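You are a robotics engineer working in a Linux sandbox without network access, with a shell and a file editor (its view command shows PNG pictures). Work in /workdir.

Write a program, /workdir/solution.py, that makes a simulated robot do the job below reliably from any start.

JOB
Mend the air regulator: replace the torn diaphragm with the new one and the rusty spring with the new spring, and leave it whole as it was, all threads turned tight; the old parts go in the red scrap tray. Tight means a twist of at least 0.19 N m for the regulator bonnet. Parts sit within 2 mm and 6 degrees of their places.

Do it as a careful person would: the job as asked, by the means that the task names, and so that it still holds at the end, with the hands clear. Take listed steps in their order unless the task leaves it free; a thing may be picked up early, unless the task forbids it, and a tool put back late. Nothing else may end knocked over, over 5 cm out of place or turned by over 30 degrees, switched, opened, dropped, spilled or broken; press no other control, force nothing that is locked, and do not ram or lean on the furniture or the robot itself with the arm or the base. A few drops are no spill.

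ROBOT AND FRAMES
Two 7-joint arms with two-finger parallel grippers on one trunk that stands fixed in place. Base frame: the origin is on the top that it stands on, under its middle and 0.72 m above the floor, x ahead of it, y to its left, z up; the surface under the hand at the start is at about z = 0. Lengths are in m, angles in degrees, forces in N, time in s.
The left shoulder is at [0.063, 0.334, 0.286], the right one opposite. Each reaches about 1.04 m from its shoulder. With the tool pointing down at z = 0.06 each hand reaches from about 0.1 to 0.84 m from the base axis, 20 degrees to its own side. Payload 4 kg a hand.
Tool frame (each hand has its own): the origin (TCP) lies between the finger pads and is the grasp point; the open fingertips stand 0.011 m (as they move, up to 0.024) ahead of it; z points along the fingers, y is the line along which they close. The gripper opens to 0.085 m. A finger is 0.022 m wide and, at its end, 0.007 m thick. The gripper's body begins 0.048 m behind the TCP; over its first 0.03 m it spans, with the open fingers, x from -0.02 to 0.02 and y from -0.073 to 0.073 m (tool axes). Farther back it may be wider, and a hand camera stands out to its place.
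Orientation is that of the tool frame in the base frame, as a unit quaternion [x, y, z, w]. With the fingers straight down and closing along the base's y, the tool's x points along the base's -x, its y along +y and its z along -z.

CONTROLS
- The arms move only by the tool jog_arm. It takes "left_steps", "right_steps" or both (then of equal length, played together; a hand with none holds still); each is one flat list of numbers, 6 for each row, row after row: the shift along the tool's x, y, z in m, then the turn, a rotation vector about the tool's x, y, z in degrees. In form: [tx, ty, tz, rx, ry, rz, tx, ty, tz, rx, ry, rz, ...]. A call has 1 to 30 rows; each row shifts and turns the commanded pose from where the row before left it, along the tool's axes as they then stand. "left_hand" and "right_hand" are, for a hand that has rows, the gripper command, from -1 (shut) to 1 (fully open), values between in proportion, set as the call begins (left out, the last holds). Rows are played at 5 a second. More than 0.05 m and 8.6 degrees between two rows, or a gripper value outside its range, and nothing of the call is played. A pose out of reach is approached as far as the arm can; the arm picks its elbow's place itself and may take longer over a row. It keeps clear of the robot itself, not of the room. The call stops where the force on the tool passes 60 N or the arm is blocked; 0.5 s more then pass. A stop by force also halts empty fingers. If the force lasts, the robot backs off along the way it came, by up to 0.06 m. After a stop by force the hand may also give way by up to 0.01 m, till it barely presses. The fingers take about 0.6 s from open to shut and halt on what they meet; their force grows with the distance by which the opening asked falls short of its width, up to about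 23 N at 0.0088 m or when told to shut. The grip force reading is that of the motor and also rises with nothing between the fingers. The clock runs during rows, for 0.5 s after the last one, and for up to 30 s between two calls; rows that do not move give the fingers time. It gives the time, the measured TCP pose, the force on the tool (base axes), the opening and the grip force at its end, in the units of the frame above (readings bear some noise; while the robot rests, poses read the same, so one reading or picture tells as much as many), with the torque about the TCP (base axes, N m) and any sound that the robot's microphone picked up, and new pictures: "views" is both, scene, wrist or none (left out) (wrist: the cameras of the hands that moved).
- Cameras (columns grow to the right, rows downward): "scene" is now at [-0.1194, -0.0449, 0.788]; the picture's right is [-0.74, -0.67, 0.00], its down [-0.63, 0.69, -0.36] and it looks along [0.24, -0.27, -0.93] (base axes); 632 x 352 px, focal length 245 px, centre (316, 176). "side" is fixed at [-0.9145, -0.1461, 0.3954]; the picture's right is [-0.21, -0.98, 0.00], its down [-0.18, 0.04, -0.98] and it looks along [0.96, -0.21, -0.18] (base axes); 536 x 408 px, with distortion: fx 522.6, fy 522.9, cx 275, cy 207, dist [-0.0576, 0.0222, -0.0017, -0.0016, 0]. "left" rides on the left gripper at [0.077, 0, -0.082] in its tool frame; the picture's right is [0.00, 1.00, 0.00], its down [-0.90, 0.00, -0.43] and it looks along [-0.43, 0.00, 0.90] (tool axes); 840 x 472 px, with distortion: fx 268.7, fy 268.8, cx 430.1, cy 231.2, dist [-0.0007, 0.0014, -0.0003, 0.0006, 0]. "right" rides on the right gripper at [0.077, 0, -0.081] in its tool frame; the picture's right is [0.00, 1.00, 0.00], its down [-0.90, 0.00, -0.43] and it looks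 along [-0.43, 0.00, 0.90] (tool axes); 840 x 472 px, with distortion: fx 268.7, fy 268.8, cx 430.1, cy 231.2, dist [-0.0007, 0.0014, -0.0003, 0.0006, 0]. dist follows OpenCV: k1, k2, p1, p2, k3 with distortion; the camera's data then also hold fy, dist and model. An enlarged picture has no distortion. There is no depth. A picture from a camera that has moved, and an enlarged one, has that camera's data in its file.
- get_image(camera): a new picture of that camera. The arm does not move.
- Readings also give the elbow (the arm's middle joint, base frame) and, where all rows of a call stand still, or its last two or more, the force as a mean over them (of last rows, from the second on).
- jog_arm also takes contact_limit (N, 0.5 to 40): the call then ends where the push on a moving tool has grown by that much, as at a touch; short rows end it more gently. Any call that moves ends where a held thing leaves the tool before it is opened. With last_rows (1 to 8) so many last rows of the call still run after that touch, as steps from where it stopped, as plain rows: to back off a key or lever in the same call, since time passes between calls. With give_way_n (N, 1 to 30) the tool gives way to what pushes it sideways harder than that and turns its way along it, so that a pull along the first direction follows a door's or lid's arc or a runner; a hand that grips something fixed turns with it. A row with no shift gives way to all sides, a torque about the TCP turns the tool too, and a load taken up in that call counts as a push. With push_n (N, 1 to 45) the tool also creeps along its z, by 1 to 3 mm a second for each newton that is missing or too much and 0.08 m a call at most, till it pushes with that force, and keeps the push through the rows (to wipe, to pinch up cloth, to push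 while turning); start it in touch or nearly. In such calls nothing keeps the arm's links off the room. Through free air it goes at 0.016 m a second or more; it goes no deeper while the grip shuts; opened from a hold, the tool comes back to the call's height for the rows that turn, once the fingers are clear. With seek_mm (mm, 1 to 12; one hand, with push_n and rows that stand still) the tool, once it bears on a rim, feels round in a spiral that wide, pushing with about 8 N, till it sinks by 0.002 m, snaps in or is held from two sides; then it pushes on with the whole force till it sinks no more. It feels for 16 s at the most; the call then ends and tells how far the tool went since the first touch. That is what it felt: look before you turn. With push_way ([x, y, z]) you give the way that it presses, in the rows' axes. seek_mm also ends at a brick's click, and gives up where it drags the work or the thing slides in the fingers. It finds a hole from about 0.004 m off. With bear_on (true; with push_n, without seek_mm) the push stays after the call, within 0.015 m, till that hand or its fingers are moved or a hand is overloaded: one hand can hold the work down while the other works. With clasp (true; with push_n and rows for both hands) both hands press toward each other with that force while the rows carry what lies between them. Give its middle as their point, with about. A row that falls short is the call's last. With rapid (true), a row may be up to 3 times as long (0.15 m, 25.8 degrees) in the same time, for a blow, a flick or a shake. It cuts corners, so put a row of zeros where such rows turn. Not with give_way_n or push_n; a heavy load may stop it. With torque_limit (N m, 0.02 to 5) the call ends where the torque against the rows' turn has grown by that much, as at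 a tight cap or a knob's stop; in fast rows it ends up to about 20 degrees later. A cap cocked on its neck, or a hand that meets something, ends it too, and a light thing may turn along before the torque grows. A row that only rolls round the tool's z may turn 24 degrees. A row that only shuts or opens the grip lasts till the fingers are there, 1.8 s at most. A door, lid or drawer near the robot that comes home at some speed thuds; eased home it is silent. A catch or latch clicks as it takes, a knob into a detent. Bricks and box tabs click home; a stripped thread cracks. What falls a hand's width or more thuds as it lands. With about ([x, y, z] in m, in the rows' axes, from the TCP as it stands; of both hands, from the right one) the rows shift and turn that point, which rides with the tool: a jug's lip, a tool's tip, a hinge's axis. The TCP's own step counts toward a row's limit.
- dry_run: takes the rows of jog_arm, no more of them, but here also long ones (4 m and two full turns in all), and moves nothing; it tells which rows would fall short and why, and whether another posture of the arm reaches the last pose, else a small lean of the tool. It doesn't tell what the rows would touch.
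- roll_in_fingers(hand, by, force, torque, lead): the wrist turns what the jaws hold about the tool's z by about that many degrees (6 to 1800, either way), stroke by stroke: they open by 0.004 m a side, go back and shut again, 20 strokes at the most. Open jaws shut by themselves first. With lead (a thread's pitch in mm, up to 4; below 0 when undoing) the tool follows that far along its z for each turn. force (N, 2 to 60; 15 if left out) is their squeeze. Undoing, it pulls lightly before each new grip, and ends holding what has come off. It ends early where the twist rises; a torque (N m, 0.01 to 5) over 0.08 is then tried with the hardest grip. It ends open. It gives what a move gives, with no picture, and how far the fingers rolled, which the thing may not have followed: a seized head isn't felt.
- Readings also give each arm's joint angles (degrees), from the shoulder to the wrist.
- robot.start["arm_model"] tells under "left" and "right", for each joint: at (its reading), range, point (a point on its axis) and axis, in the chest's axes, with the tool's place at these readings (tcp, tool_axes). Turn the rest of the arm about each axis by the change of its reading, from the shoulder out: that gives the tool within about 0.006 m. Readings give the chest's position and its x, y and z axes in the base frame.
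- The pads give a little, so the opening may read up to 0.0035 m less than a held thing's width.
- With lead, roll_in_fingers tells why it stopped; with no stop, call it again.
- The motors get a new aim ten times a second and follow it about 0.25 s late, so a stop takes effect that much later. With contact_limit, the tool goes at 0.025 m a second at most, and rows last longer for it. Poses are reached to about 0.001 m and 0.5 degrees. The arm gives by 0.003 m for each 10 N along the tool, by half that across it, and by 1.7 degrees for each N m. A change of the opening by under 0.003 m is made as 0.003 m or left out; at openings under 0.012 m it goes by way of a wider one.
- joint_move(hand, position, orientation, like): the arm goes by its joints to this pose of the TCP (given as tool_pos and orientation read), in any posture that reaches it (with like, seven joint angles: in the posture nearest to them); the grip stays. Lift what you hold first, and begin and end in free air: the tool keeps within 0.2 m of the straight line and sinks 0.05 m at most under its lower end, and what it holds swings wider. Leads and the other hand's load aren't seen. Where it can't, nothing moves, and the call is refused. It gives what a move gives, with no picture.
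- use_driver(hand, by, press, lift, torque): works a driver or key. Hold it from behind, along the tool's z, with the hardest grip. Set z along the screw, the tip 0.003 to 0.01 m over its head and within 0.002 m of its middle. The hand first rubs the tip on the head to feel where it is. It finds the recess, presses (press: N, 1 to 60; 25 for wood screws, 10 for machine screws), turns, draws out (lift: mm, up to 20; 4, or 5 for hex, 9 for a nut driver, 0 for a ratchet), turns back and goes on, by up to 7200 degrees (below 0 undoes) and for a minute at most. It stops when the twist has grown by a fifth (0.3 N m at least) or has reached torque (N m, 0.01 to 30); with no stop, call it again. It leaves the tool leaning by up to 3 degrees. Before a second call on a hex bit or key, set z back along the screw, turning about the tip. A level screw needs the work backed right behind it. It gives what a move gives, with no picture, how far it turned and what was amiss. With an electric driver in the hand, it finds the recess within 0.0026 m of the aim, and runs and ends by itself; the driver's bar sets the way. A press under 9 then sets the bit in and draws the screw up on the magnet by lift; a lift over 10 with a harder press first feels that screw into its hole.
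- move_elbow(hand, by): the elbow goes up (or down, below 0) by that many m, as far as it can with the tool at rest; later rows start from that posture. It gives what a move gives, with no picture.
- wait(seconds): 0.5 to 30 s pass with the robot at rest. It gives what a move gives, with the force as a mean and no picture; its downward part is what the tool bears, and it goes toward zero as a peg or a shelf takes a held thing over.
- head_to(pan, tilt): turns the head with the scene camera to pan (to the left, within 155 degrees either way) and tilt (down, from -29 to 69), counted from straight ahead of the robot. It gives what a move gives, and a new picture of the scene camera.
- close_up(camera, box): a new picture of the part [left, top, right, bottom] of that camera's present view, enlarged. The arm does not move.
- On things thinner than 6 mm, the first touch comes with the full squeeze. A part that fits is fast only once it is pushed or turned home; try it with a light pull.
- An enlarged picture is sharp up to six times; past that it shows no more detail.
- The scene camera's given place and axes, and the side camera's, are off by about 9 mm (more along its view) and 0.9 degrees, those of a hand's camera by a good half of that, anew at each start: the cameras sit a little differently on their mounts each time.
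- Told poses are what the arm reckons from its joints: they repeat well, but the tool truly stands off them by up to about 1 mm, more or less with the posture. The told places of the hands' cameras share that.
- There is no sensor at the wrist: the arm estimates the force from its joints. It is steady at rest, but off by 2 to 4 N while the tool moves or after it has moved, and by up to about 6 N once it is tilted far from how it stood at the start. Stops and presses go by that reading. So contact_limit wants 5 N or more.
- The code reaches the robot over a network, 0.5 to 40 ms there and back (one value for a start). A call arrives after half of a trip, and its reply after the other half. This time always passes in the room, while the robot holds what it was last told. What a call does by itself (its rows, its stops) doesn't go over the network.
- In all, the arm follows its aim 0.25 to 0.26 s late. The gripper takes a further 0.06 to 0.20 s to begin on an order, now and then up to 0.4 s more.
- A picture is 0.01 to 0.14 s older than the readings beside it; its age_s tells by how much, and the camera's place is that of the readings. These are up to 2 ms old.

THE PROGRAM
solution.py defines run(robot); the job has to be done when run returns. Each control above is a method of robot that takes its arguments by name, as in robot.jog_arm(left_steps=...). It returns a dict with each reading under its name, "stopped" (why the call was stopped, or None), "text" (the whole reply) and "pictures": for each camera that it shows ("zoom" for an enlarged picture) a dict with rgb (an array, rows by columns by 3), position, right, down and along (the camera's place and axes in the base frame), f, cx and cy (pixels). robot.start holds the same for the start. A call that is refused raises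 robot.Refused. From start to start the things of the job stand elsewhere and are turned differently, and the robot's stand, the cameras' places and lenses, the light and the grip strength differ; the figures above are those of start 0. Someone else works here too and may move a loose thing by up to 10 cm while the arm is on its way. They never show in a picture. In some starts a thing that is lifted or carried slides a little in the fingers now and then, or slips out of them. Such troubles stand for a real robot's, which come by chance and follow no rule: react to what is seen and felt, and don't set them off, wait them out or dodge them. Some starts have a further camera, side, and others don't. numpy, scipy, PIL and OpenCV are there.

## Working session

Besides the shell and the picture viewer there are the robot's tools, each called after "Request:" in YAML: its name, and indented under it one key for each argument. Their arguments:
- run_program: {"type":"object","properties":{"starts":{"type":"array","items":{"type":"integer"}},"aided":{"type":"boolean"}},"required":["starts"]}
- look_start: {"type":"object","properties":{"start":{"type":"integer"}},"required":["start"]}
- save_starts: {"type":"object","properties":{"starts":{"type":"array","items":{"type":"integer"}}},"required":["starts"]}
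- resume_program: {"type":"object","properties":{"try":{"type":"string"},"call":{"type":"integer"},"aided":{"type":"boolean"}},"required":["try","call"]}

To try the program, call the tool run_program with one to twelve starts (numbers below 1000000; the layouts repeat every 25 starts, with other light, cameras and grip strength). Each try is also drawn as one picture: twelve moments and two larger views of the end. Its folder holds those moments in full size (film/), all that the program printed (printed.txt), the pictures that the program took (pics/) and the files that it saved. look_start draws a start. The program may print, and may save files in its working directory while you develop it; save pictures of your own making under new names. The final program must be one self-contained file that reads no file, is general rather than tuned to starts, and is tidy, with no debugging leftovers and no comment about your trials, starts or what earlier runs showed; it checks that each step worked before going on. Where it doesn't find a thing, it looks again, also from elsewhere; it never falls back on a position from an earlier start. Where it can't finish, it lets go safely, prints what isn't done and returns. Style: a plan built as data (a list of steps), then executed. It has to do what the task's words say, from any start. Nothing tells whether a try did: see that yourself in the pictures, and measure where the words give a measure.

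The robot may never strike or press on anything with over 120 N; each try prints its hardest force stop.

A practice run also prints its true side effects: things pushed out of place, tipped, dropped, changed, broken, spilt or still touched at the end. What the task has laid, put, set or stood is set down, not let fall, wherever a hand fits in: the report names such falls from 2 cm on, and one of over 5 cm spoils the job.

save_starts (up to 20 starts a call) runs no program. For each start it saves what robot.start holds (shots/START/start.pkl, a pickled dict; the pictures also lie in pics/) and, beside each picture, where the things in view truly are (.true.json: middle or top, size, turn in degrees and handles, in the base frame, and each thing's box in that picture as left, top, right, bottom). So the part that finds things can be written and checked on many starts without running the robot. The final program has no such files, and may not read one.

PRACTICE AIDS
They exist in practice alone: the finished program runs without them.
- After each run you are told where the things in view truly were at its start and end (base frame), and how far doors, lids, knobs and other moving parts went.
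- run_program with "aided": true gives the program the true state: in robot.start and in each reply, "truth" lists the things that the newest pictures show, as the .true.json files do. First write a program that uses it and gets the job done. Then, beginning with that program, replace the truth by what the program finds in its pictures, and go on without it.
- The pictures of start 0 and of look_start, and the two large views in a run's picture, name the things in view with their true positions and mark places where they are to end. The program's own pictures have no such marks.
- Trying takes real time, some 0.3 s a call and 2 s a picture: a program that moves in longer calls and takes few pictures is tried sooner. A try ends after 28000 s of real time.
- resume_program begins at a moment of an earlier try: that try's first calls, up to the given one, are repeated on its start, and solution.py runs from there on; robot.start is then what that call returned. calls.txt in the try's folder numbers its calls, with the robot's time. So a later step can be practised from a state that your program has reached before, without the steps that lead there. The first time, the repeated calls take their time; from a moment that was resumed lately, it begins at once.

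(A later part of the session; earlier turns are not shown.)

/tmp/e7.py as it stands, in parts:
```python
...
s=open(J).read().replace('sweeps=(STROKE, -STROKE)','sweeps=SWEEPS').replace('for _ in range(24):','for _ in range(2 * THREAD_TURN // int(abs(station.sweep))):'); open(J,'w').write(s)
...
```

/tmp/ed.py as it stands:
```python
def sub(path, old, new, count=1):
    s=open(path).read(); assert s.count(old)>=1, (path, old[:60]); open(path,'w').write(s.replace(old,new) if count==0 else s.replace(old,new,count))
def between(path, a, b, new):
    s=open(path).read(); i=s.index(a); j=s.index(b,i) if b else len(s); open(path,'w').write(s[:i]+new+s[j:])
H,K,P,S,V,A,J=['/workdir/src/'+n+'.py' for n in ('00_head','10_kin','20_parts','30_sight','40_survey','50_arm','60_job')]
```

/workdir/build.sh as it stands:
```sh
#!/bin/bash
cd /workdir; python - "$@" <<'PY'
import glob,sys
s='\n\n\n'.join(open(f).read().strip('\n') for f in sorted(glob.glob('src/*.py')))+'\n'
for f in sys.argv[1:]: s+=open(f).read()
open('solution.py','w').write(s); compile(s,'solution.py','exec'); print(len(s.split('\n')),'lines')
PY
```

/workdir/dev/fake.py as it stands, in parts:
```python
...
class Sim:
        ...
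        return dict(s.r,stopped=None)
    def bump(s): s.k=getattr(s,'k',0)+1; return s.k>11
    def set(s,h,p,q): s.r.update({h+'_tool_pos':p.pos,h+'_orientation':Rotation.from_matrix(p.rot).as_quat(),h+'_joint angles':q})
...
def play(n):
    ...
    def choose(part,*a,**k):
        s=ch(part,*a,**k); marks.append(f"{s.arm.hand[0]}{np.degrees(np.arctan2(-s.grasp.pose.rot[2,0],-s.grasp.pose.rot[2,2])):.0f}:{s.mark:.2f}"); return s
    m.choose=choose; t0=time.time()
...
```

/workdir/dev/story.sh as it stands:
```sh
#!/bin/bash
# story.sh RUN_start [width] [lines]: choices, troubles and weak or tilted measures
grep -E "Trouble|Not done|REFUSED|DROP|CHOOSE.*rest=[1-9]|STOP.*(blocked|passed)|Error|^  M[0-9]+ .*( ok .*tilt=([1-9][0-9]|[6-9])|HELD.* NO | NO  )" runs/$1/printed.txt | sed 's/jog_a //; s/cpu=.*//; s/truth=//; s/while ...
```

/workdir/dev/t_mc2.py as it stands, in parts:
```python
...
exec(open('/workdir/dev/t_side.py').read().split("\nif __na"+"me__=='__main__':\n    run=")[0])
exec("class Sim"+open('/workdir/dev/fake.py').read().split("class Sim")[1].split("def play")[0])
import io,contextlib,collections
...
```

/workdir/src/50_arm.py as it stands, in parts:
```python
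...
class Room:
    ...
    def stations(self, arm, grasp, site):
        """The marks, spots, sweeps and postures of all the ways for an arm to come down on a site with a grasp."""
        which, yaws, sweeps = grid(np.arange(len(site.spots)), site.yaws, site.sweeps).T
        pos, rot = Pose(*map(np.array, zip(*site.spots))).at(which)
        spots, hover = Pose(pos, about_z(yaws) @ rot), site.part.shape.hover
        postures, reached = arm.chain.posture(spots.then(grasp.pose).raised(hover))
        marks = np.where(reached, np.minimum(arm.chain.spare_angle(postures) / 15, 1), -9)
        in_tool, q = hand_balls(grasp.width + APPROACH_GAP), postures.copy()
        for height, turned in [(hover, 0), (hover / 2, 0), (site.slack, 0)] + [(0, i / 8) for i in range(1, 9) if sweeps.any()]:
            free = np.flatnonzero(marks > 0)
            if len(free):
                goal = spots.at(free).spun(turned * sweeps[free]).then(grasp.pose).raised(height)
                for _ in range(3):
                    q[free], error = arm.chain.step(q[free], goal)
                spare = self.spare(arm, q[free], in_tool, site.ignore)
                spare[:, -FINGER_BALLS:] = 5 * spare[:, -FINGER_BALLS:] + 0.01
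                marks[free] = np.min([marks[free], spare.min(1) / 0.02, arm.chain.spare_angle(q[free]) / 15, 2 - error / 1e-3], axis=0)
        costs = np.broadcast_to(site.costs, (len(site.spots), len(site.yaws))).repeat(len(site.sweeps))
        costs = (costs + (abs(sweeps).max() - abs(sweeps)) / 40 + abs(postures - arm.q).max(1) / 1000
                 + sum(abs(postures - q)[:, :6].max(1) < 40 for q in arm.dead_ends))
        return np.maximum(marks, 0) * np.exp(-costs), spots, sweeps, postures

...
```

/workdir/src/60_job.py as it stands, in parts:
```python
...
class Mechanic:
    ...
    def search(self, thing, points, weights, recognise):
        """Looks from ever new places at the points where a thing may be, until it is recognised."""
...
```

```bash
cd /workdir && python - <<'E'
exec(open('/tmp/ed.py').read())
sub(A,"(abs(sweeps).max() - abs(sweeps)) / 40","(abs(sweeps).max() - abs(sweeps)) / 20")
sub('dev/fake.py',"    def bump(s): s.k=getattr(s,'k',0)+1; return s.k>11","    def bump(s): return s.m.threaded>1040")
sub('dev/fake.py','''marks.append(f"{s.arm.hand[0]}''','''marks.append(f"{'S' if abs(s.sweep)==60 else ''}{s.arm.hand[0]}''')
E
./build.sh && (OMP_NUM_THREADS=1 OPENBLAS_NUM_THREADS=1 python dev/fake.py $(seq 0 12) > /tmp/f1.txt 2>&1 & OMP_NUM_THREADS=1 OPENBLAS_NUM_THREADS=1 python dev/fake.py $(seq 13 24) > /tmp/f2.txt 2>&1; wait); cat /tmp/f1.txt /tmp/f2.txt
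```

```text
1666 lines
  left -0.0040
  left -0.0040
  left -0.0040
  left -0.0040
0 l40:0.62 l10:0.93 l30:0.94 r30:0.48 l-30:0.92 l10:0.96 l10:0.96 l10:0.82 l40:0.65 sim 479s swings 41 cpu 9
  left -0.0040
  left -0.0040
  left -0.0040
  left -0.0040
1 l10:0.89 l20:0.95 r20:0.82 r10:0.79 l-0:0.92 l-0:0.98 l-0:0.75 l10:0.93 l10:0.98 sim 464s swings 36 cpu 10
  left -0.0040
  left -0.0040
  left -0.0040
  left -0.0040
2 l40:0.63 l10:0.92 l30:0.97 l30:0.94 l10:0.97 l10:0.90 l10:0.97 l20:0.98 l30:0.46 sim 443s swings 36 cpu 8
  left -0.0040
  left -0.0040
  left -0.0040
  left -0.0040
3 r-0:0.84 r-0:0.98 r10:0.98 r20:0.95 r20:0.87 r-0:0.97 r-0:0.97 r-0:0.98 r-0:1.00 sim 399s swings 27 cpu 7
  left -0.0040
  left -0.0040
  left -0.0040
  left -0.0040
4 l10:0.92 l20:0.96 r20:0.90 r10:0.79 l10:0.94 l-0:0.98 l-0:0.89 l10:0.89 l10:0.91 sim 439s swings 32 cpu 9
  left -0.0040
  left -0.0040
  left -0.0040
  left -0.0040
5 l20:0.54 l20:0.98 l20:0.96 l30:0.94 l20:0.96 l10:0.98 l20:0.94 l20:0.98 l20:0.60 sim 425s swings 32 cpu 7
  left -0.0040
  left -0.0040
  left -0.0040
  left -0.0040
6 l20:0.53 l10:0.98 l20:0.97 l30:0.93 l20:0.95 l10:0.95 l10:0.97 l20:0.98 l20:0.60 sim 432s swings 36 cpu 6
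  left -0.0040
  left -0.0040
  left -0.0040
  left -0.0040
7 r-0:0.95 r-0:0.98 l30:0.86 r30:0.94 r-0:0.96 r-0:0.99 r-0:0.97 r-0:0.98 r-0:1.00 sim 428s swings 33 cpu 7
  left -0.0040
  left -0.0040
  left -0.0040
  left -0.0040
8 l10:0.94 l-0:0.98 r20:0.82 r10:0.79 l-0:0.94 l10:0.97 l-0:0.98 l10:0.97 l10:0.99 sim 440s swings 33 cpu 8
  left -0.0040
  left -0.0040
  left -0.0040
  left -0.0040
9 l20:0.96 l-0:0.96 l20:0.97 l30:0.95 l-0:0.97 l10:0.63 l-0:0.97 l10:0.95 l20:0.98 sim 430s swings 33 cpu 7
  left -0.0040
  left -0.0040
  left -0.0040
  left -0.0040
10 l20:0.46 l10:0.98 l30:0.98 l40:0.94 l10:0.91 l10:0.96 l10:0.98 l20:0.98 l20:0.51 sim 420s swings 30 cpu 7
  left -0.0040
  left -0.0040
  left -0.0040
  left -0.0040
11 l-0:0.88 l-0:0.98 l20:0.94 l30:0.96 l-0:0.97 l-0:0.99 l-0:0.95 l-0:0.95 l-0:0.99 sim 417s swings 32 cpu 8
  left -0.0040
  left -0.0040
  left -0.0040
  left -0.0040
12 l-0:0.95 l10:0.98 r30:0.91 r20:0.66 r20:0.75 l-0:0.94 l10:0.90 l-0:0.98 l-0:1.00 sim 444s swings 35 cpu 10
  left -0.0040
  left -0.0040
  left -0.0040
  left -0.0040
13 l40:0.63 l10:0.82 l10:0.91 l20:0.94 l10:0.93 l10:0.90 l10:0.85 l20:0.82 l30:0.47 sim 499s swings 44 cpu 11
  left -0.0040
  left -0.0040
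  left -0.0040
  left -0.0040
14 l20:0.54 l10:0.98 l20:0.97 l30:0.93 l20:0.94 l10:0.96 l10:0.98 l20:0.98 l20:0.60 sim 423s swings 33 cpu 7
  left -0.0040
  left -0.0040
  left -0.0040
  left -0.0040
15 l20:0.54 l10:0.95 l10:0.97 l20:0.94 l20:0.95 l10:0.99 l10:0.98 l10:0.97 l20:0.59 sim 419s swings 30 cpu 6
  left -0.0040
  left -0.0040
  left -0.0040
  left -0.0040
16 r-0:0.95 r-0:0.95 r20:0.97 l30:0.86 r-0:0.92 r-0:0.94 r-0:0.97 r-0:0.95 r-0:1.00 sim 459s swings 38 cpu 11
  left -0.0040
  left -0.0040
  left -0.0040
  left -0.0040
17 l-0:0.26 r20:0.76 r30:0.93 r30:0.76 r30:0.76 r40:0.45 r20:0.96 r30:0.96 l-0:0.26 sim 452s swings 37 cpu 13
  left -0.0040
  left -0.0040
  left -0.0040
  left -0.0040
18 l20:0.72 l10:0.98 l30:0.96 r30:0.68 l-0:0.93 l20:0.89 l10:0.97 l10:0.98 l20:0.85 sim 458s swings 36 cpu 11
  left -0.0040
  left -0.0040
  left -0.0040
  left -0.0040
19 l10:0.89 l20:0.97 r20:0.82 r10:0.79 l-0:0.90 l-0:0.95 l-0:0.74 l10:0.95 l10:0.97 sim 473s swings 39 cpu 10
  left -0.0040
  left -0.0040
  left -0.0040
  left -0.0040
20 l10:0.93 l-0:0.98 r20:0.82 r10:0.79 l-0:0.94 r20:0.70 l-0:0.94 l10:0.80 l10:0.91 sim 491s swings 36 cpu 10
  left -0.0040
  left -0.0040
  left -0.0040
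  left -0.0040
21 l-0:0.94 l10:0.99 l30:0.97 r30:0.81 l10:0.92 l-0:0.97 l10:0.92 l-0:0.98 l-0:1.00 sim 438s swings 35 cpu 8
  left -0.0040
  left -0.0040
  left -0.0040
  left -0.0040
22 l10:0.91 r-0:0.94 r-0:0.89 r10:0.92 l-0:0.94 l-0:0.88 r-0:0.92 l-0:0.92 l10:0.89 sim 450s swings 37 cpu 10
  left -0.0040
  left -0.0040
  left -0.0040
  left -0.0040
23 l20:0.47 l10:0.98 l30:0.96 l30:0.94 l10:0.85 l10:0.89 l10:0.97 l20:0.98 l20:0.51 sim 439s swings 34 cpu 7
  left -0.0040
  left -0.0040
  left -0.0040
  left -0.0040
24 l40:0.62 l10:0.92 l20:0.95 l30:0.94 l30:0.99 l10:0.98 l20:0.94 l20:0.98 l30:0.46 sim 433s swings 30 cpu 7
```

```bash
cd /workdir && cp -r src /tmp/src_034 && ./build.sh dev/logger.py dev/dropper1.py
```

```text
1773 lines
```

Request:
run_program:
  starts: [1,6,7,17,12,20,24,13]
  aided: true

```text
start 1: the program ran to its end; ended at 666 s after 399 calls; force stops 0; side effects: none; picture: runs/034_start1/film.png
truly, at the start (base frame, m): new diaphragm middle [0.172, 0.01, 0.009], turned 39.0 degrees; new spring middle [0.239, -0.121, 0.017], turned 103.0 degrees; regulator bonnet middle [0.08, -0.085, 0.094], turned 90.0 degrees; scrap top [0.08, 0.174, 0.004], turned 116.0 degrees
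truly, at the end (base frame, m): new diaphragm middle [0.08, -0.085, 0.072], turned 106.0 degrees; new spring middle [0.08, -0.085, 0.084], turned 103.0 degrees; regulator bonnet middle [0.08, -0.085, 0.094], turned -9.0 degrees; torn diaphragm middle [0.116, 0.189, 0.013], turned -170.0 degrees; rusty spring middle [0.071, 0.145, 0.021], turned 143.0 degrees; scrap top [0.08, 0.174, 0.004], turned 116.0 degrees
16.0 tiltNone @666
END red scrap tray [0.08, 0.174, 0.015] z[0.0, 0.03] yaw116.0 tilt0 @657
END regulator leaflet [-0.201, 0.095, 0.133] z[0.0, 0.265] yaw93.0 tilt0 @657
END torn diaphragm [0.116, 0.189, 0.013] z[0.004, 0.022] yaw-170.0 tilt0 @666
END rusty spring [0.071, 0.145, 0.021] z[0.004, 0.038] yaw143.0 tilt0 @666
END spring button [0.08, -0.085, 0.103] z[0.095, 0.111] yaw110.0 tilt0 @666

start 6: the program ran to its end; ended at 884 s after 470 calls; force stops 0; side effects: none; picture: runs/034_start6/film.png
truly, at the start (base frame, m): new diaphragm middle [0.164, -0.334, 0.009], turned 120.0 degrees; new spring middle [0.133, -0.155, 0.017], turned 180.0 degrees; regulator bonnet middle [0.095, -0.209, 0.094], turned -45.0 degrees; scrap top [0.302, -0.457, 0.004], turned -67.0 degrees; regulator leaflet middle [0.341, -0.124, 0.133], turned -52.0 degrees; red scrap tray middle [0.302, -0.457, 0.015], turned -67.0 degrees
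truly, at the end (base frame, m): new diaphragm middle [0.096, -0.209, 0.072], turned 109.0 degrees; new spring middle [0.096, -0.209, 0.084], turned 138.0 degrees; spring button middle [0.096, -0.209, 0.103], turned -44.0 degrees; regulator bonnet middle [0.095, -0.209, 0.094], turned 144.0 degrees; torn diaphragm middle [0.293, -0.482, 0.013], turned 5.0 degrees; rusty spring middle [0.314, -0.43, 0.021], turned 25.0 degrees; scrap top [0.302, -0.457, 0.004], turned -67.0 degrees; regulator leaflet middle [0.341, -0.124, 0.133], turned -52.0 degrees
7.0 tiltNone @884
END regulator leaflet [0.341, -0.124, 0.133] z[0.0, 0.265] yaw-52.0 tilt0 @884
END red scrap tray [0.302, -0.457, 0.015] z[0.0, 0.03] yaw-67.0 tilt0 @876
END spring button [0.096, -0.209, 0.103] z[0.095, 0.111] yaw-44.0 tilt0 @884
END torn diaphragm [0.293, -0.482, 0.013] z[0.004, 0.022] yaw5.0 tilt0 @884
END rusty spring [0.314, -0.43, 0.021] z[0.004, 0.038] yaw25.0 tilt0 @884

start 7: the program ran to its end; ended at 1148 s after 618 calls; force stops 0; side effects: none; picture: runs/034_start7/film.png
truly, at the start (base frame, m): new diaphragm middle [0.197, 0.279, 0.009], turned 17.0 degrees; new spring middle [0.24, 0.125, 0.017], turned -35.0 degrees; regulator bonnet middle [0.13, 0.165, 0.094], turned 90.0 degrees; scrap top [0.209, 0.469, 0.004], turned 75.0 degrees; red scrap tray middle [0.209, 0.469, 0.015], turned 75.0 degrees
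truly, at the end (base frame, m): new diaphragm middle [0.13, 0.165, 0.072], turned -3.0 degrees; new spring middle [0.13, 0.165, 0.084], turned -24.0 degrees; regulator bonnet middle [0.13, 0.165, 0.094], turned -13.0 degrees; torn diaphragm middle [0.243, 0.436, 0.013], turned 170.0 degrees; rusty spring middle [0.208, 0.466, 0.021], turned -1.0 degrees; scrap top [0.209, 0.469, 0.004], turned 75.0 degrees
 tiltNone @1148
END red scrap tray [0.209, 0.469, 0.015] z[0.0, 0.03] yaw75.0 tilt0 @1145
END regulator leaflet [-0.211, 0.289, 0.133] z[0.0, 0.265] yaw84.0 tilt0 @1145
END torn diaphragm [0.243, 0.436, 0.013] z[0.004, 0.022] yaw170.0 tilt0 @1148
END rusty spring [0.208, 0.466, 0.021] z[0.004, 0.038] yaw-1.0 tilt0 @1148
END spring button [0.13, 0.165, 0.103] z[0.095, 0.111] yaw-168.0 tilt0 @1148

start 17: the program ran to its end; ended at 644 s after 377 calls; force stops 0; side effects: none; picture: runs/034_start17/film.png
truly, at the start (base frame, m): new diaphragm middle [0.163, -0.209, 0.009], turned -40.0 degrees; new spring middle [0.003, -0.259, 0.017], turned 97.0 degrees; regulator bonnet middle [0.025, -0.138, 0.094], turned -45.0 degrees; scrap top [0.225, -0.369, 0.004], turned -60.0 degrees; regulator leaflet middle [0.221, 0.061, 0.133], turned -33.0 degrees; red scrap tray middle [0.225, -0.369, 0.015], turned -60.0 degrees
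truly, at the end (base frame, m): new diaphragm middle [0.025, -0.138, 0.072], turned -49.0 degrees; new spring middle [0.025, -0.138, 0.084], turned 8.0 degrees; spring button middle [0.025, -0.137, 0.103], turned -25.0 degrees; regulator bonnet middle [0.025, -0.138, 0.094], turned 134.0 degrees; torn diaphragm middle [0.209, -0.38, 0.013], turned -86.0 degrees; rusty spring middle [0.261, -0.349, 0.021], turned -65.0 degrees; scrap top [0.225, -0.369, 0.004], turned -60.0 degrees; regulator leaflet middle [0.221, 0.061, 0.133], turned -33.0 degrees
0 tiltNone @644
END regulator leaflet [0.221, 0.061, 0.133] z[0.0, 0.265] yaw-33.0 tilt0 @644
END red scrap tray [0.225, -0.369, 0.015] z[0.0, 0.03] yaw-60.0 tilt0 @640
END torn diaphragm [0.209, -0.38, 0.013] z[0.004, 0.022] yaw-86.0 tilt0 @644
END rusty spring [0.261, -0.349, 0.021] z[0.004, 0.038] yaw-65.0 tilt0 @644
END spring button [0.025, -0.137, 0.103] z[0.095, 0.111] yaw-25.0 tilt0 @644

start 12: the program ran to its end; ended at 814 s after 435 calls; force stops 0; side effects: none; picture: runs/034_start12/film.png
truly, at the start (base frame, m): new diaphragm middle [0.097, 0.08, 0.009], turned -110.0 degrees; new spring middle [0.188, -0.056, 0.017], turned 113.0 degrees; regulator bonnet middle [0.03, -0.135, 0.094], turned 90.0 degrees; scrap top [0.062, 0.202, 0.004], turned 91.0 degrees
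truly, at the end (base frame, m): new diaphragm middle [0.03, -0.135, 0.072], turned -160.0 degrees; new spring middle [0.03, -0.135, 0.084], turned 113.0 degrees; regulator bonnet middle [0.03, -0.135, 0.094], turned -130.0 degrees; torn diaphragm middle [0.021, 0.203, 0.013], turned -10.0 degrees; rusty spring middle [0.08, 0.204, 0.021], turned -19.0 degrees; scrap top [0.062, 0.202, 0.004], turned 91.0 degrees
e yaw91.0 tiltNone @814
END regulator leaflet [-0.21, 0.04, 0.133] z[0.0, 0.265] yaw99.0 tilt0 @811
END red scrap tray [0.062, 0.202, 0.015] z[0.0, 0.03] yaw91.0 tilt0 @811
END torn diaphragm [0.021, 0.203, 0.013] z[0.004, 0.022] yaw-10.0 tilt0 @814
END rusty spring [0.08, 0.204, 0.021] z[0.004, 0.038] yaw-19.0 tilt0 @814
END spring button [0.03, -0.135, 0.103] z[0.095, 0.111] yaw79.0 tilt0 @814

start 20: the program ran to its end; ended at 802 s after 408 calls; force stops 0; side effects: none; picture: runs/034_start20/film.png
truly, at the start (base frame, m): new diaphragm middle [0.215, -0.032, 0.009], turned -159.0 degrees; new spring middle [0.117, 0.031, 0.017], turned -99.0 degrees; regulator bonnet middle [0.08, -0.085, 0.094], turned 90.0 degrees; scrap top [0.079, 0.167, 0.004], turned 64.0 degrees
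truly, at the end (base frame, m): new diaphragm middle [0.08, -0.085, 0.072], turned -47.0 degrees; new spring middle [0.08, -0.084, 0.084], turned -42.0 degrees; spring button middle [0.08, -0.084, 0.103], turned -140.0 degrees; regulator bonnet middle [0.08, -0.085, 0.094], turned -30.0 degrees; torn diaphragm middle [0.044, 0.184, 0.013], turned 1.0 degrees; rusty spring middle [0.089, 0.14, 0.021], turned 40.0 degrees; scrap top [0.079, 0.167, 0.004], turned 64.0 degrees
 yaw64.0 tiltNone @802
END red scrap tray [0.079, 0.167, 0.015] z[0.0, 0.03] yaw64.0 tilt0 @798
END regulator leaflet [-0.245, 0.079, 0.133] z[0.0, 0.265] yaw97.0 tilt0 @793
END torn diaphragm [0.044, 0.184, 0.013] z[0.004, 0.022] yaw1.0 tilt0 @802
END rusty spring [0.089, 0.14, 0.021] z[0.004, 0.038] yaw40.0 tilt0 @802
END spring button [0.08, -0.084, 0.103] z[0.095, 0.111] yaw-140.0 tilt0 @802

start 24: the program ran to its end; ended at 996 s after 450 calls; force stops 0; side effects: none; picture: runs/034_start24/film.png
truly, at the start (base frame, m): new diaphragm middle [0.184, -0.47, 0.009], turned 129.0 degrees; new spring middle [0.192, -0.113, 0.017], turned 37.0 degrees; regulator bonnet middle [0.095, -0.209, 0.094], turned -45.0 degrees; scrap top [0.374, -0.401, 0.004], turned -58.0 degrees; regulator leaflet middle [0.419, -0.046, 0.133], turned -48.0 degrees; red scrap tray middle [0.374, -0.401, 0.015], turned -58.0 degrees
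truly, at the end (base frame, m): new diaphragm middle [0.096, -0.209, 0.072], turned 89.0 degrees; new spring middle [0.096, -0.209, 0.084], turned -104.0 degrees; spring button middle [0.096, -0.209, 0.103], turned -148.0 degrees; regulator bonnet middle [0.095, -0.209, 0.094], turned 94.0 degrees; torn diaphragm middle [0.351, -0.442, 0.013], turned 5.0 degrees; rusty spring middle [0.391, -0.392, 0.021], turned 24.0 degrees; scrap top [0.374, -0.401, 0.004], turned -58.0 degrees; regulator leaflet middle [0.419, -0.046, 0.133], turned -48.0 degrees
0 tiltNone @996
END regulator leaflet [0.419, -0.046, 0.133] z[0.0, 0.265] yaw-48.0 tilt0 @996
END red scrap tray [0.374, -0.401, 0.015] z[0.0, 0.03] yaw-58.0 tilt0 @990
END spring button [0.096, -0.209, 0.103] z[0.095, 0.111] yaw-148.0 tilt0 @996
END torn diaphragm [0.351, -0.442, 0.013] z[0.004, 0.022] yaw5.0 tilt0 @996
END rusty spring [0.391, -0.392, 0.021] z[0.004, 0.038] yaw24.0 tilt0 @996

start 13: the program ran to its end; ended at 1037 s after 417 calls; force stops 0; side effects: none; picture: runs/034_start13/film.png
truly, at the start (base frame, m): new diaphragm middle [0.198, -0.334, 0.009], turned 107.0 degrees; new spring middle [0.228, -0.208, 0.017], turned 26.0 degrees; regulator bonnet middle [0.095, -0.209, 0.094], turned -45.0 degrees; scrap top [0.318, -0.389, 0.004], turned -42.0 degrees; regulator leaflet middle [0.377, -0.152, 0.133], turned -46.0 degrees; red scrap tray middle [0.318, -0.389, 0.015], turned -42.0 degrees
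truly, at the end (base frame, m): new diaphragm middle [0.096, -0.209, 0.072], turned 166.0 degrees; new spring middle [0.096, -0.209, 0.084], turned 42.0 degrees; spring button middle [0.096, -0.209, 0.103], turned 61.0 degrees; regulator bonnet middle [0.095, -0.209, 0.094], turned 167.0 degrees; torn diaphragm middle [0.292, -0.419, 0.013], turned 5.0 degrees; rusty spring middle [0.332, -0.373, 0.021], turned 13.0 degrees; scrap top [0.318, -0.39, 0.004], turned -42.0 degrees; regulator leaflet middle [0.377, -0.152, 0.133], turned -46.0 degrees
iltNone @1037
END regulator leaflet [0.377, -0.152, 0.133] z[0.0, 0.265] yaw-46.0 tilt0 @1037
END red scrap tray [0.318, -0.39, 0.015] z[0.0, 0.03] yaw-42.0 tilt0 @1032
END spring button [0.096, -0.209, 0.103] z[0.095, 0.111] yaw61.0 tilt0 @1037
END torn diaphragm [0.292, -0.419, 0.013] z[0.004, 0.022] yaw5.0 tilt0 @1037
END rusty spring [0.332, -0.373, 0.021] z[0.004, 0.038] yaw13.0 tilt0 @1037
```

```bash
cd /workdir && for s in 1 6 7 17 12 20 24 13; do echo "== $s $(grep -c '^Done' runs/034_start$s/printed.txt)"; grep -E "Trouble|Not done|REFUSED|DROP|WILD|STOP.*(blocked|passed)|Error" runs/034_start$s/printed.txt | sed 's/while trying to //' | cut -c1-150; done
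```

```text
== 1 18
Trouble unscrew the bonnet: the regulator bonnet slipped in the fingers.
  DROP new diaphragm from [ 0.2039 -0.0492  0.089 ]
Trouble fit the new diaphragm: the new diaphragm slipped in the fingers.
== 6 18
  DROP new spring from [ 0.1055 -0.197   0.1201]
Trouble fit the new spring: the new spring slipped in the fingers.
Trouble fit the new spring: the new spring is not where it was.
Trouble fit the new spring: the new spring is not where it was.
Trouble fit the new spring: the new spring is not where it was.
  WILD [68.54158633005272, 1.6315562207777532, 0.0, 104.52790873321015, 19.59869869698855, 97.4370074097298, 39.34342225963451]
  REFUSED joint_move it found no way there; nothing moved [116.788287218996, -1.2690115944539002, 0.0, 135.69737132644508, -40.11495174411937, 54.2170
  REFUSED joint_move it found no way there; nothing moved [132.09414360949802, 19.91549420277305, -0.55, 131.59868566322254, -60.757475872059686, 5.75
  REFUSED joint_move it found no way there; nothing moved [151.9314829618233, 40.980817883309555, 0.0, 128.07577593075342, 32.90946999706574, 54.42063
== 7 18
  WILD [-87.33854612125867, -3.118538879003637, 0.0, 85.03751397115053, 0.8278960948858582, 97.46452046340818, 127.32692033523386]
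Trouble unscrew the bonnet: the regulator bonnet slipped in the fingers.
  DROP spring button from [0.1737 0.1057 0.103 ]
Trouble lay the spring button aside: the spring button slipped in the fingers.
  WILD [55.32009147336777, 50.530669362785545, 0.0, 97.21932812919255, -11.094639057283842, 77.44469232393203, -8.244579303994954]
Trouble put the spring button back: the spring button slipped in the fingers.
  REFUSED joint_move it found no way there; nothing moved [38.555324242110856, 14.012176616946022, 0.0, 124.97833228994284, -8.843411840040204, 47.095
  REFUSED joint_move it found no way there; nothing moved [61.32885612928095, 49.09968680079922, 0.0, 126.71021562554381, 71.64538668172884, -53.35072
  REFUSED joint_move it found no way there; nothing moved [61.32885612928095, 49.09968680079922, 0.0, 126.71021562554381, 71.64538668172884, -53.35072
  WILD [49.09475401799301, 16.83698672904103, 0.0, 123.46986634325515, -10.296620754224875, 68.17502492885194, -12.5942779026619]
Trouble put the spring button back: the spring button slipped in the fingers.
Trouble put the spring button back: the spring button slipped in the fingers.
Trouble put the spring button back: the fingers missed the spring button.
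  WILD [134.87047551344904, -4.398780969544163, 0.0, 127.66253025160381, 25.646403324477006, 74.12181948755153, -131.59769794796742]
  REFUSED joint_move it found no way there; nothing moved [50.57533439342251, 4.227729527272032, 0.0, 132.7121461555423, -0.9824805856431453, 35.11705
== 17 18
  WILD [28.834370445952487, 0.3250670138357634, 0.0, 134.87980394414217, -11.690121550923067, 53.77677779496486, -40.92638935957575]
  DROP new diaphragm from [ 0.132  -0.1811  0.0664]
Trouble fit the new diaphragm: the new diaphragm slipped in the fingers.
  WILD [93.59007208113917, -1.4892368338553297, 0.0, 127.69116213963503, -19.311283157346736, 74.83590927201288, -35.74424835770617]
== 12 18
  DROP spring button from [ 0.1606 -0.0216  0.1196]
Trouble lay the spring button aside: the spring button slipped in the fingers.
  REFUSED joint_move it found no way there; nothing moved [93.93689059458563, 53.32520831247922, 0.0, 89.19177949177612, -79.92493571356354, 37.145479
Trouble put the spring button back: the spring button slipped in the fingers.
  REFUSED joint_move it found no way there; nothing moved [-46.67844657891084, -29.253044106746046, 0.0, 107.9667279382009, -5.498423134560795, 98.298
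  WILD [67.45058844802764, 1.4618954231160046, 0.0, 127.4847994545915, 2.019132892628363, 58.28316219079616, 12.206110173543692]
== 20 18
  DROP new spring from [ 0.1506 -0.0612  0.1111]
Trouble fit the new spring: the new spring slipped in the fingers.
  REFUSED joint_move it found no way there; nothing moved [94.63678269843669, 54.17219937710288, -2.3006403491199343, 106.97313999730123, 57.137371691
== 24 18
  REFUSED joint_move it found no way there; nothing moved [74.07392488190118, 67.2159425002481, 0.0, 34.11456459223115, -9.794719959858298, 79.9377451
  DROP new spring from [ 0.1923 -0.1131  0.0888]
Trouble fit the new spring: the new spring slipped in the fingers.
Trouble fit the new spring: the new spring slipped in the fingers.
== 13 18
  DROP new diaphragm from [ 0.1246 -0.23    0.1227]
Trouble fit the new diaphragm: the new diaphragm slipped in the fingers.
Trouble fit the new spring: the new spring is not where it was.
```

```bash
cd /workdir && grep -h -A1 "WILD" runs/034_start*/printed.txt | grep -v '^--' | python -c "
import sys,re,numpy as np
L=sys.stdin.read().split('\n')
for a,b in zip(L[::2],L[1::2]):
    like=np.array(eval(a.split('WILD')[1])); q=np.array(eval(re.search(r'q=(\[.*?\])',b).group(1)))
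    print(like.round(0), (q-like).round(0))
"; dev/story.sh 034_start6 170 30; dev/story.sh 034_start7 170 50
```

```text
[ 67.   1.   0. 127.   2.  58.  12.] [-18.   1. -18.  -1.   1.   0.  -1.]
[ 29.   0.   0. 135. -12.  54. -41.] [-11.   0. -11.  -0.   0.  -0.  -0.]
[ 94.  -1.   0. 128. -19.  75. -36.] [-10.   0. -10.  -0.  -0.  -0.   0.]
[ 69.   2.   0. 105.  20.  97.  39.] [-15.   0. -15.  -0.   0.   0.  -1.]
[-87.  -3.   0.  85.   1.  97. 127.] [12. -0. 11.  0.  0.  0. -1.]
[ 55.  51.   0.  97. -11.  77.  -8.] [ -8.  -7. -11.  -6.  -7. -17. 138.]
[ 49.  17.   0. 123. -10.  68. -13.] [  4.   2.   2.  -7. -17.  -9. -18.]
[ 135.   -4.    0.  128.   26.   74. -132.] [-12.   0. -11.  -0.  -1.  -1.   1.]
 M1 new diaphragm sup=0.12 NO pos=[ 0.1394 -0.16 -0. ] tilt=0.0 err=[-24.6 174. -0. ] [0.164, -0.334, 0.009] z[0.0, 0.018] yaw120.0 tilt0 @21 
 DROP new spring from [ 0.1055 -0.197 0.1201]
Trouble fit the new spring: the new spring slipped in the fingers.
 M29 new spring sup=0.18 NO pos=[ 0.1031 -0.2091 0.0739] tilt=5.8 err=[-74.4 -99.4 80.9] [0.179, -0.109, 0.01] z[-0.004, 0.024] yaw-52.0 tilt90 @359 
Trouble fit the new spring: the new spring is not where it was.
 M31 new spring sup=0.18 NO pos=[ 0.0996 -0.2089 0.0658] tilt=4.4 err=[ -78.4 -100.7 72.7] [0.179, -0.109, 0.01] z[-0.004, 0.024] yaw-52.0 tilt90 @378 
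Trouble fit the new spring: the new spring is not where it was.
 M33 new spring sup=0.20 NO pos=[ 0.1014 -0.2052 0.0734] tilt=5.6 err=[-76. -95.9 80.3] [0.179, -0.109, 0.01] z[-0.004, 0.024] yaw-52.0 tilt90 @390 
Trouble fit the new spring: the new spring is not where it was.
 M34 new spring sup=0.15 NO pos=[ 0.0971 -0.2051 0.069 ] tilt=3.9 err=[-81.9 -97.2 75.9] [0.179, -0.109, 0.01] z[-0.004, 0.024] yaw-52.0 tilt90 @395 
 M35 new spring sup=0.24 ok pos=[ 0.1663 -0.1196 0.0112] tilt=91.1 err=[ 0.8 -0.2 0.9] [0.179, -0.109, 0.01] z[-0.004, 0.024] yaw-52.0 tilt90 @395 
 CHOOSE new spring right mark=0.05 lean=0 rest=90 
 M36 new spring sup=0.31 ok pos=[ 0.1666 -0.1179 0.011 ] tilt=91.1 err=[1.2 1.3 0.7] [0.179, -0.109, 0.01] z[-0.004, 0.024] yaw-52.0 tilt90 @450 
 M37 new spring sup=0.31 ok pos=[ 0.1662 -0.1181 0.011 ] tilt=91.1 err=[0.9 1.1 0.7] [0.179, -0.109, 0.01] z[-0.004, 0.024] yaw-52.0 tilt90 @450 
 M38 new spring HELD sup=0.31 ok pos=[ 0.1654 -0.1185 0.059 ] tilt=89.2 err=[ 1.1 0.6 -0.8] [0.178, -0.109, 0.06] z[0.046, 0.074] yaw-53.0 tilt90 @487 
 M39 new spring HELD sup=0.29 ok pos=[-0.1805 -0.0892 0.0609] tilt=88.3 err=[-0.5 0.5 -0.6] [-0.183, -0.073, 0.062] z[0.049, 0.075] yaw7.0 tilt91 @498 
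 M40 new spring sup=0.31 ok pos=[-0.1798 -0.089 0.0107] tilt=90.1 err=[-0. 0.7 0.6] [-0.183, -0.073, 0.01] z[-0.004, 0.024] yaw11.0 tilt90 @512 
 CHOOSE new spring left mark=0.72 lean=-45 rest=90 
 M41 new spring sup=0.33 ok pos=[-0.1797 -0.0895 0.0104] tilt=90.1 err=[-0. 0.2 0.4] [-0.183, -0.073, 0.01] z[-0.004, 0.024] yaw11.0 tilt90 @556 
 M42 new spring sup=0.36 ok pos=[-0.1798 -0.0895 0.0105] tilt=90.1 err=[-0.1 0.2 0.5] [-0.183, -0.073, 0.01] z[-0.004, 0.024] yaw11.0 tilt90 @556 
 M43 new spring HELD sup=0.48 ok pos=[-0.1795 -0.0888 0.0599] tilt=90.4 err=[ 0.1 -0.2 0.8] [-0.183, -0.072, 0.059] z[0.045, 0.073] yaw11.0 tilt90 @592 
 REFUSED joint_move it found no way there; nothing moved [116.788287218996, -1.2690115944539002, 0.0, 135.69737132644508, -40.11495174411937, 54.21704815691305, -61.61050
 REFUSED joint_move it found no way there; nothing moved [132.09414360949802, 19.91549420277305, -0.55, 131.59868566322254, -60.757475872059686, 5.758524078456524, -22.60
 REFUSED joint_move it found no way there; nothing moved [151.9314829618233, 40.980817883309555, 0.0, 128.07577593075342, 32.90946999706574, 54.42063282674741, 8.19878664
 M1 new diaphragm sup=0.17 NO pos=[ 0.2501 0.1225 -0. ] tilt=0.0 err=[ 53.1 -156.5 -0. ] [0.197, 0.279, 0.009] z[0.0, 0.018] yaw17.0 tilt0 @28 
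Trouble unscrew the bonnet: the bonnet slipped in the fingers.
 DROP button from [0.1737 0.1057 0.103 ]
Trouble lay the button aside: the button slipped in the fingers.
 M12 button sup=0.34 ok pos=[0.2165 0.126 0.0159] tilt=180.0 err=[-1.5 0. -0.1] [0.218, 0.126, 0.008] z[0.0, 0.016] yaw178.0 tilt180 @254 
 CHOOSE button right mark=0.36 lean=-45 rest=180 
 M34 button sup=0.62 ok pos=[0.2187 0.1267 0.0155] tilt=180.0 err=[ 0.7 0.7 -0.5] [0.218, 0.126, 0.008] z[0.0, 0.016] yaw178.0 tilt180 @449 
 M35 button sup=0.63 ok pos=[0.2187 0.1267 0.0154] tilt=180.0 err=[ 0.7 0.7 -0.6] [0.218, 0.126, 0.008] z[0.0, 0.016] yaw178.0 tilt180 @449 
 M36 button HELD sup=0.52 ok pos=[0.2186 0.1259 0.0648] tilt=179.0 err=[ 0.5 0.8 -1.2] [0.218, 0.125, 0.058] z[0.05, 0.066] yaw178.0 tilt180 @466 
Trouble put the button back: the button slipped in the fingers.
 M42 button sup=0.37 ok pos=[0.3113 0.0876 0.0159] tilt=180.0 err=[-0.7 0.6 -0.1] [0.312, 0.087, 0.008] z[0.0, 0.016] yaw138.0 tilt180 @524 
 CHOOSE button right mark=0.89 lean=-45 rest=180 
 M43 button sup=0.63 ok pos=[0.3116 0.0872 0.0153] tilt=180.0 err=[-0.4 0.2 -0.7] [0.312, 0.087, 0.008] z[0.0, 0.016] yaw138.0 tilt180 @549 
 M44 button sup=0.64 ok pos=[0.3117 0.0872 0.0152] tilt=180.0 err=[-0.3 0.2 -0.8] [0.312, 0.087, 0.008] z[0.0, 0.016] yaw138.0 tilt180 @549 
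 M45 button HELD sup=0.57 ok pos=[0.311 0.087 0.0644] tilt=178.1 err=[ 0.3 0.1 -1.6] [0.311, 0.087, 0.058] z[0.05, 0.066] yaw138.0 tilt180 @565 
 REFUSED joint_move it found no way there; nothing moved [38.555324242110856, 14.012176616946022, 0.0, 124.97833228994284, -8.843411840040204, 47.09581587118893, -42.2457
 M46 button HELD sup=0.62 ok pos=[ 0.1607 -0.0756 0.0608] tilt=90.1 err=[-0.5 -0.7 -0.2] [0.155, -0.08, 0.061] z[0.045, 0.076] yaw128.0 tilt88 @577 
 M47 button sup=0.53 ok pos=[ 0.1604 -0.0747 0.0107] tilt=90.0 err=[-0.7 0.2 -0.3] [0.155, -0.08, 0.011] z[-0.004, 0.026] yaw130.0 tilt90 @589 
 CHOOSE button left mark=0.77 lean=35 rest=90 
 M48 button sup=0.54 ok pos=[ 0.1615 -0.0743 0.0109] tilt=90.0 err=[ 0.4 0.5 -0.1] [0.155, -0.08, 0.011] z[-0.004, 0.026] yaw130.0 tilt90 @606 
 M49 button sup=0.56 ok pos=[ 0.1616 -0.0742 0.0108] tilt=90.0 err=[ 0.5 0.6 -0.2] [0.155, -0.08, 0.011] z[-0.004, 0.026] yaw130.0 tilt90 @606 
 M50 button HELD sup=0.46 ok pos=[ 0.162 -0.0743 0.0613] tilt=89.7 err=[-0.1 0.5 0.4] [0.156, -0.08, 0.061] z[0.046, 0.077] yaw130.0 tilt90 @622 
 REFUSED joint_move it found no way there; nothing moved [61.32885612928095, 49.09968680079922, 0.0, 126.71021562554381, 71.64538668172884, -53.35072496431286, -4.6802457
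 REFUSED joint_move it found no way there; nothing moved [61.32885612928095, 49.09968680079922, 0.0, 126.71021562554381, 71.64538668172884, -53.35072496431286, -4.6802457
Trouble put the button back: the button slipped in the fingers.
 M55 button sup=0.34 ok pos=[0.1521 0.0044 0.0112] tilt=90.0 err=[-0.3 0.5 0.2] [0.147, -0.002, 0.011] z[-0.001, 0.023] yaw-42.0 tilt90 @683 
 CHOOSE button right mark=0.82 lean=15 rest=90 
 M56 button sup=0.52 ok pos=[0.1518 0.0039 0.0106] tilt=90.0 err=[-0.6 0.1 -0.4] [0.147, -0.002, 0.011] z[-0.001, 0.023] yaw-42.0 tilt90 @709 
 M57 button sup=0.52 ok pos=[0.1518 0.0039 0.0106] tilt=90.0 err=[-0.6 0.1 -0.4] [0.147, -0.002, 0.011] z[-0.001, 0.023] yaw-42.0 tilt90 @709 
 M58 button HELD sup=0.50 ok pos=[0.1518 0.004 0.0607] tilt=91.0 err=[-0.7 -0.9 -0.5] [0.147, -0.001, 0.061] z[0.05, 0.073] yaw-42.0 tilt90 @724 
 M59 button HELD sup=0.52 ok pos=[ 0.2018 -0.0549 0.0563] tilt=56.5 err=[-1. -0.3 0.7] [0.197, -0.058, 0.06] z[0.046, 0.074] yaw24.0 tilt56 @729 
 M60 button sup=0.34 ok pos=[ 0.2034 -0.0572 0.0046] tilt=57.0 err=[-1.3 -1. -1. ] [0.2, -0.061, 0.01] z[-0.007, 0.027] yaw2.0 tilt52 @740 
 CHOOSE button left mark=0.77 lean=-0 rest=57 
 M61 button sup=0.40 ok pos=[ 0.2048 -0.0553 0.005 ] tilt=57.0 err=[ 0.6 0.5 -0.6] [0.2, -0.061, 0.01] z[-0.007, 0.027] yaw2.0 tilt52 @754 
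 M62 button sup=0.39 ok pos=[ 0.2049 -0.0554 0.005 ] tilt=57.0 err=[ 0.6 0.4 -0.6] [0.2, -0.061, 0.01] z[-0.007, 0.027] yaw2.0 tilt52 @754 
 M63 button HELD sup=0.46 ok pos=[ 0.2042 -0.0557 0.055 ] tilt=52.4 err=[ 0.1 0.4 -0.1] [0.2, -0.061, 0.06] z[0.043, 0.077] yaw4.0 tilt52 @769 
Trouble put the button back: the button slipped in the fingers.
Trouble put the button back: the fingers missed the button.
 M66 button sup=0.33 ok pos=[ 0.1725 -0.1915 0.0159] tilt=180.0 err=[-1.5 0.5 -0.1] [0.174, -0.192, 0.008] z[0.0, 0.016] yaw-54.0 tilt180 @810 
 CHOOSE button left mark=0.24 lean=-45 rest=180 
 M67 button sup=0.65 ok pos=[ 0.1736 -0.1917 0.0155] tilt=180.0 err=[-0.4 0.3 -0.5] [0.174, -0.192, 0.008] z[0.0, 0.016] yaw-54.0 tilt180 @838 
 M68 button sup=0.67 ok pos=[ 0.1736 -0.1916 0.0154] tilt=180.0 err=[-0.4 0.4 -0.6] [0.174, -0.192, 0.008] z[0.0, 0.016] yaw-54.0 tilt180 @838 
 M69 button HELD sup=0.57 ok pos=[ 0.1743 -0.1906 0.0647] tilt=178.3 err=[ 0.3 0.2 -0.3] [0.174, -0.191, 0.057] z[0.049, 0.065] yaw-54.0 tilt180 @853 
 REFUSED joint_move it found no way there; nothing moved [50.57533439342251, 4.227729527272032, 0.0, 132.7121461555423, -0.9824805856431453, 35.11705525770466, 4.88103684
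 M70 button HELD sup=0.65 ok pos=[ 0.1612 -0.0748 0.0611] tilt=90.1 err=[-1. -1. 0.1] [0.156, -0.079, 0.061] z[0.045, 0.076] yaw131.0 tilt88 @868 
 M71 button sup=0.52 ok pos=[ 0.161 -0.0749 0.0107] tilt=90.0 err=[-0.1 -0.1 -0.3] [0.155, -0.08, 0.011] z[-0.004, 0.026] yaw130.0 tilt90 @879 
 CHOOSE button left mark=0.65 lean=-35 rest=90 
 M72 button sup=0.58 ok pos=[ 0.1616 -0.0751 0.011 ] tilt=90.0 err=[ 0.5 -0.3 0. ] [0.155, -0.08, 0.011] z[-0.004, 0.026] yaw130.0 tilt90 @891 
 M73 button sup=0.58 ok pos=[ 0.1615 -0.0751 0.0109] tilt=90.0 err=[ 0.4 -0.3 -0.1] [0.155, -0.08, 0.011] z[-0.004, 0.026] yaw130.0 tilt90 @891 
 M74 button HELD sup=0.50 ok pos=[ 0.1613 -0.0756 0.0629] tilt=89.8 err=[0.2 0.2 1.9] [0.155, -0.081, 0.061] z[0.046, 0.076] yaw131.0 tilt90 @906 
```

```bash
cd /workdir && grep -E "^  M(2[6-9]|3[0-5]) |GLANCE|Trouble" runs/034_start6/printed.txt | sed 's/truth=.*//' | cut -c1-190 | tail -20; python dev/mv.py 034_start6:28,30,32 >/dev/null 2>&1; ls -la /tmp/m.png
```

```text
  GLANCE left from [ 0.3317 -0.3269  0.1396]
  GLANCE left from [ 0.312  -0.3713  0.1158]
  M26 new spring sup=0.40 ok  pos=[ 0.1343 -0.1553 -0.0002] tilt=0.0 moved=[-0.7 -0.9 -0.2] err=[ 1.3 -0.3 -0.2] 
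  M27 new spring HELD sup=0.34 ok {0: 0.34, 1: 0.29} pos=[ 0.1341 -0.1549  0.0499] tilt=0.9 moved=[0.2 0.2 0.1] err=[ 1.  -0.1 -0.1] 
Trouble while trying to fit the new spring: the new spring slipped in the fingers.
  GLANCE left from [ 0.1242 -0.1948  0.2946]
  M28 new spring sup=0.32 ok  pos=[ 0.0991 -0.2083  0.0742] tilt=5.1 moved=[2.9 0.4 5.2] err=[-78.8 -98.2  81.1] 
  M29 new spring sup=0.18 NO  pos=[ 0.1031 -0.2091  0.0739] tilt=5.8 moved=[ 4.  -0.8 -0.2] err=[-74.4 -99.4  80.9] 
Trouble while trying to fit the new spring: the new spring is not where it was.
  GLANCE left from [ 0.1067 -0.2174  0.3821]
  M30 new spring sup=0.32 ok  pos=[ 0.095  -0.2086  0.0659] tilt=4.5 moved=[-1.2  0.2 -3.1] err=[ -83.1 -100.5   72.8] 
  M31 new spring sup=0.18 NO  pos=[ 0.0996 -0.2089  0.0658] tilt=4.4 moved=[ 4.6 -0.4 -0.1] err=[ -78.4 -100.7   72.7] 
Trouble while trying to fit the new spring: the new spring is not where it was.
  GLANCE left from [ 0.1279 -0.2022  0.2946]
  M32 new spring sup=0.31 ok  pos=[ 0.0987 -0.207   0.0737] tilt=5.5 moved=[2.5 1.8 4.7] err=[-78.6 -98.2  80.6] 
  M33 new spring sup=0.20 NO  pos=[ 0.1014 -0.2052  0.0734] tilt=5.6 moved=[ 2.6  1.8 -0.4] err=[-76.  -95.9  80.3] 
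Trouble while trying to fit the new spring: the new spring is not where it was.
  GLANCE left from [ 0.1751 -0.0878  0.3854]
  M34 new spring sup=0.15 NO  pos=[ 0.0971 -0.2051  0.069 ] tilt=3.9 moved=[ 0.8  3.7 -0. ] err=[-81.9 -97.2  75.9] 
  M35 new spring sup=0.24 ok {0: 0.1, 90: 0.24} pos=[ 0.1663 -0.1196  0.0112] tilt=91.1 moved=[-1.5 -3.3  0.4] err=[ 0.8 -0.2  0.9] 
-rw-r--r-- 1 agent agent 1679270 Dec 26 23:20 /tmp/m.png
```

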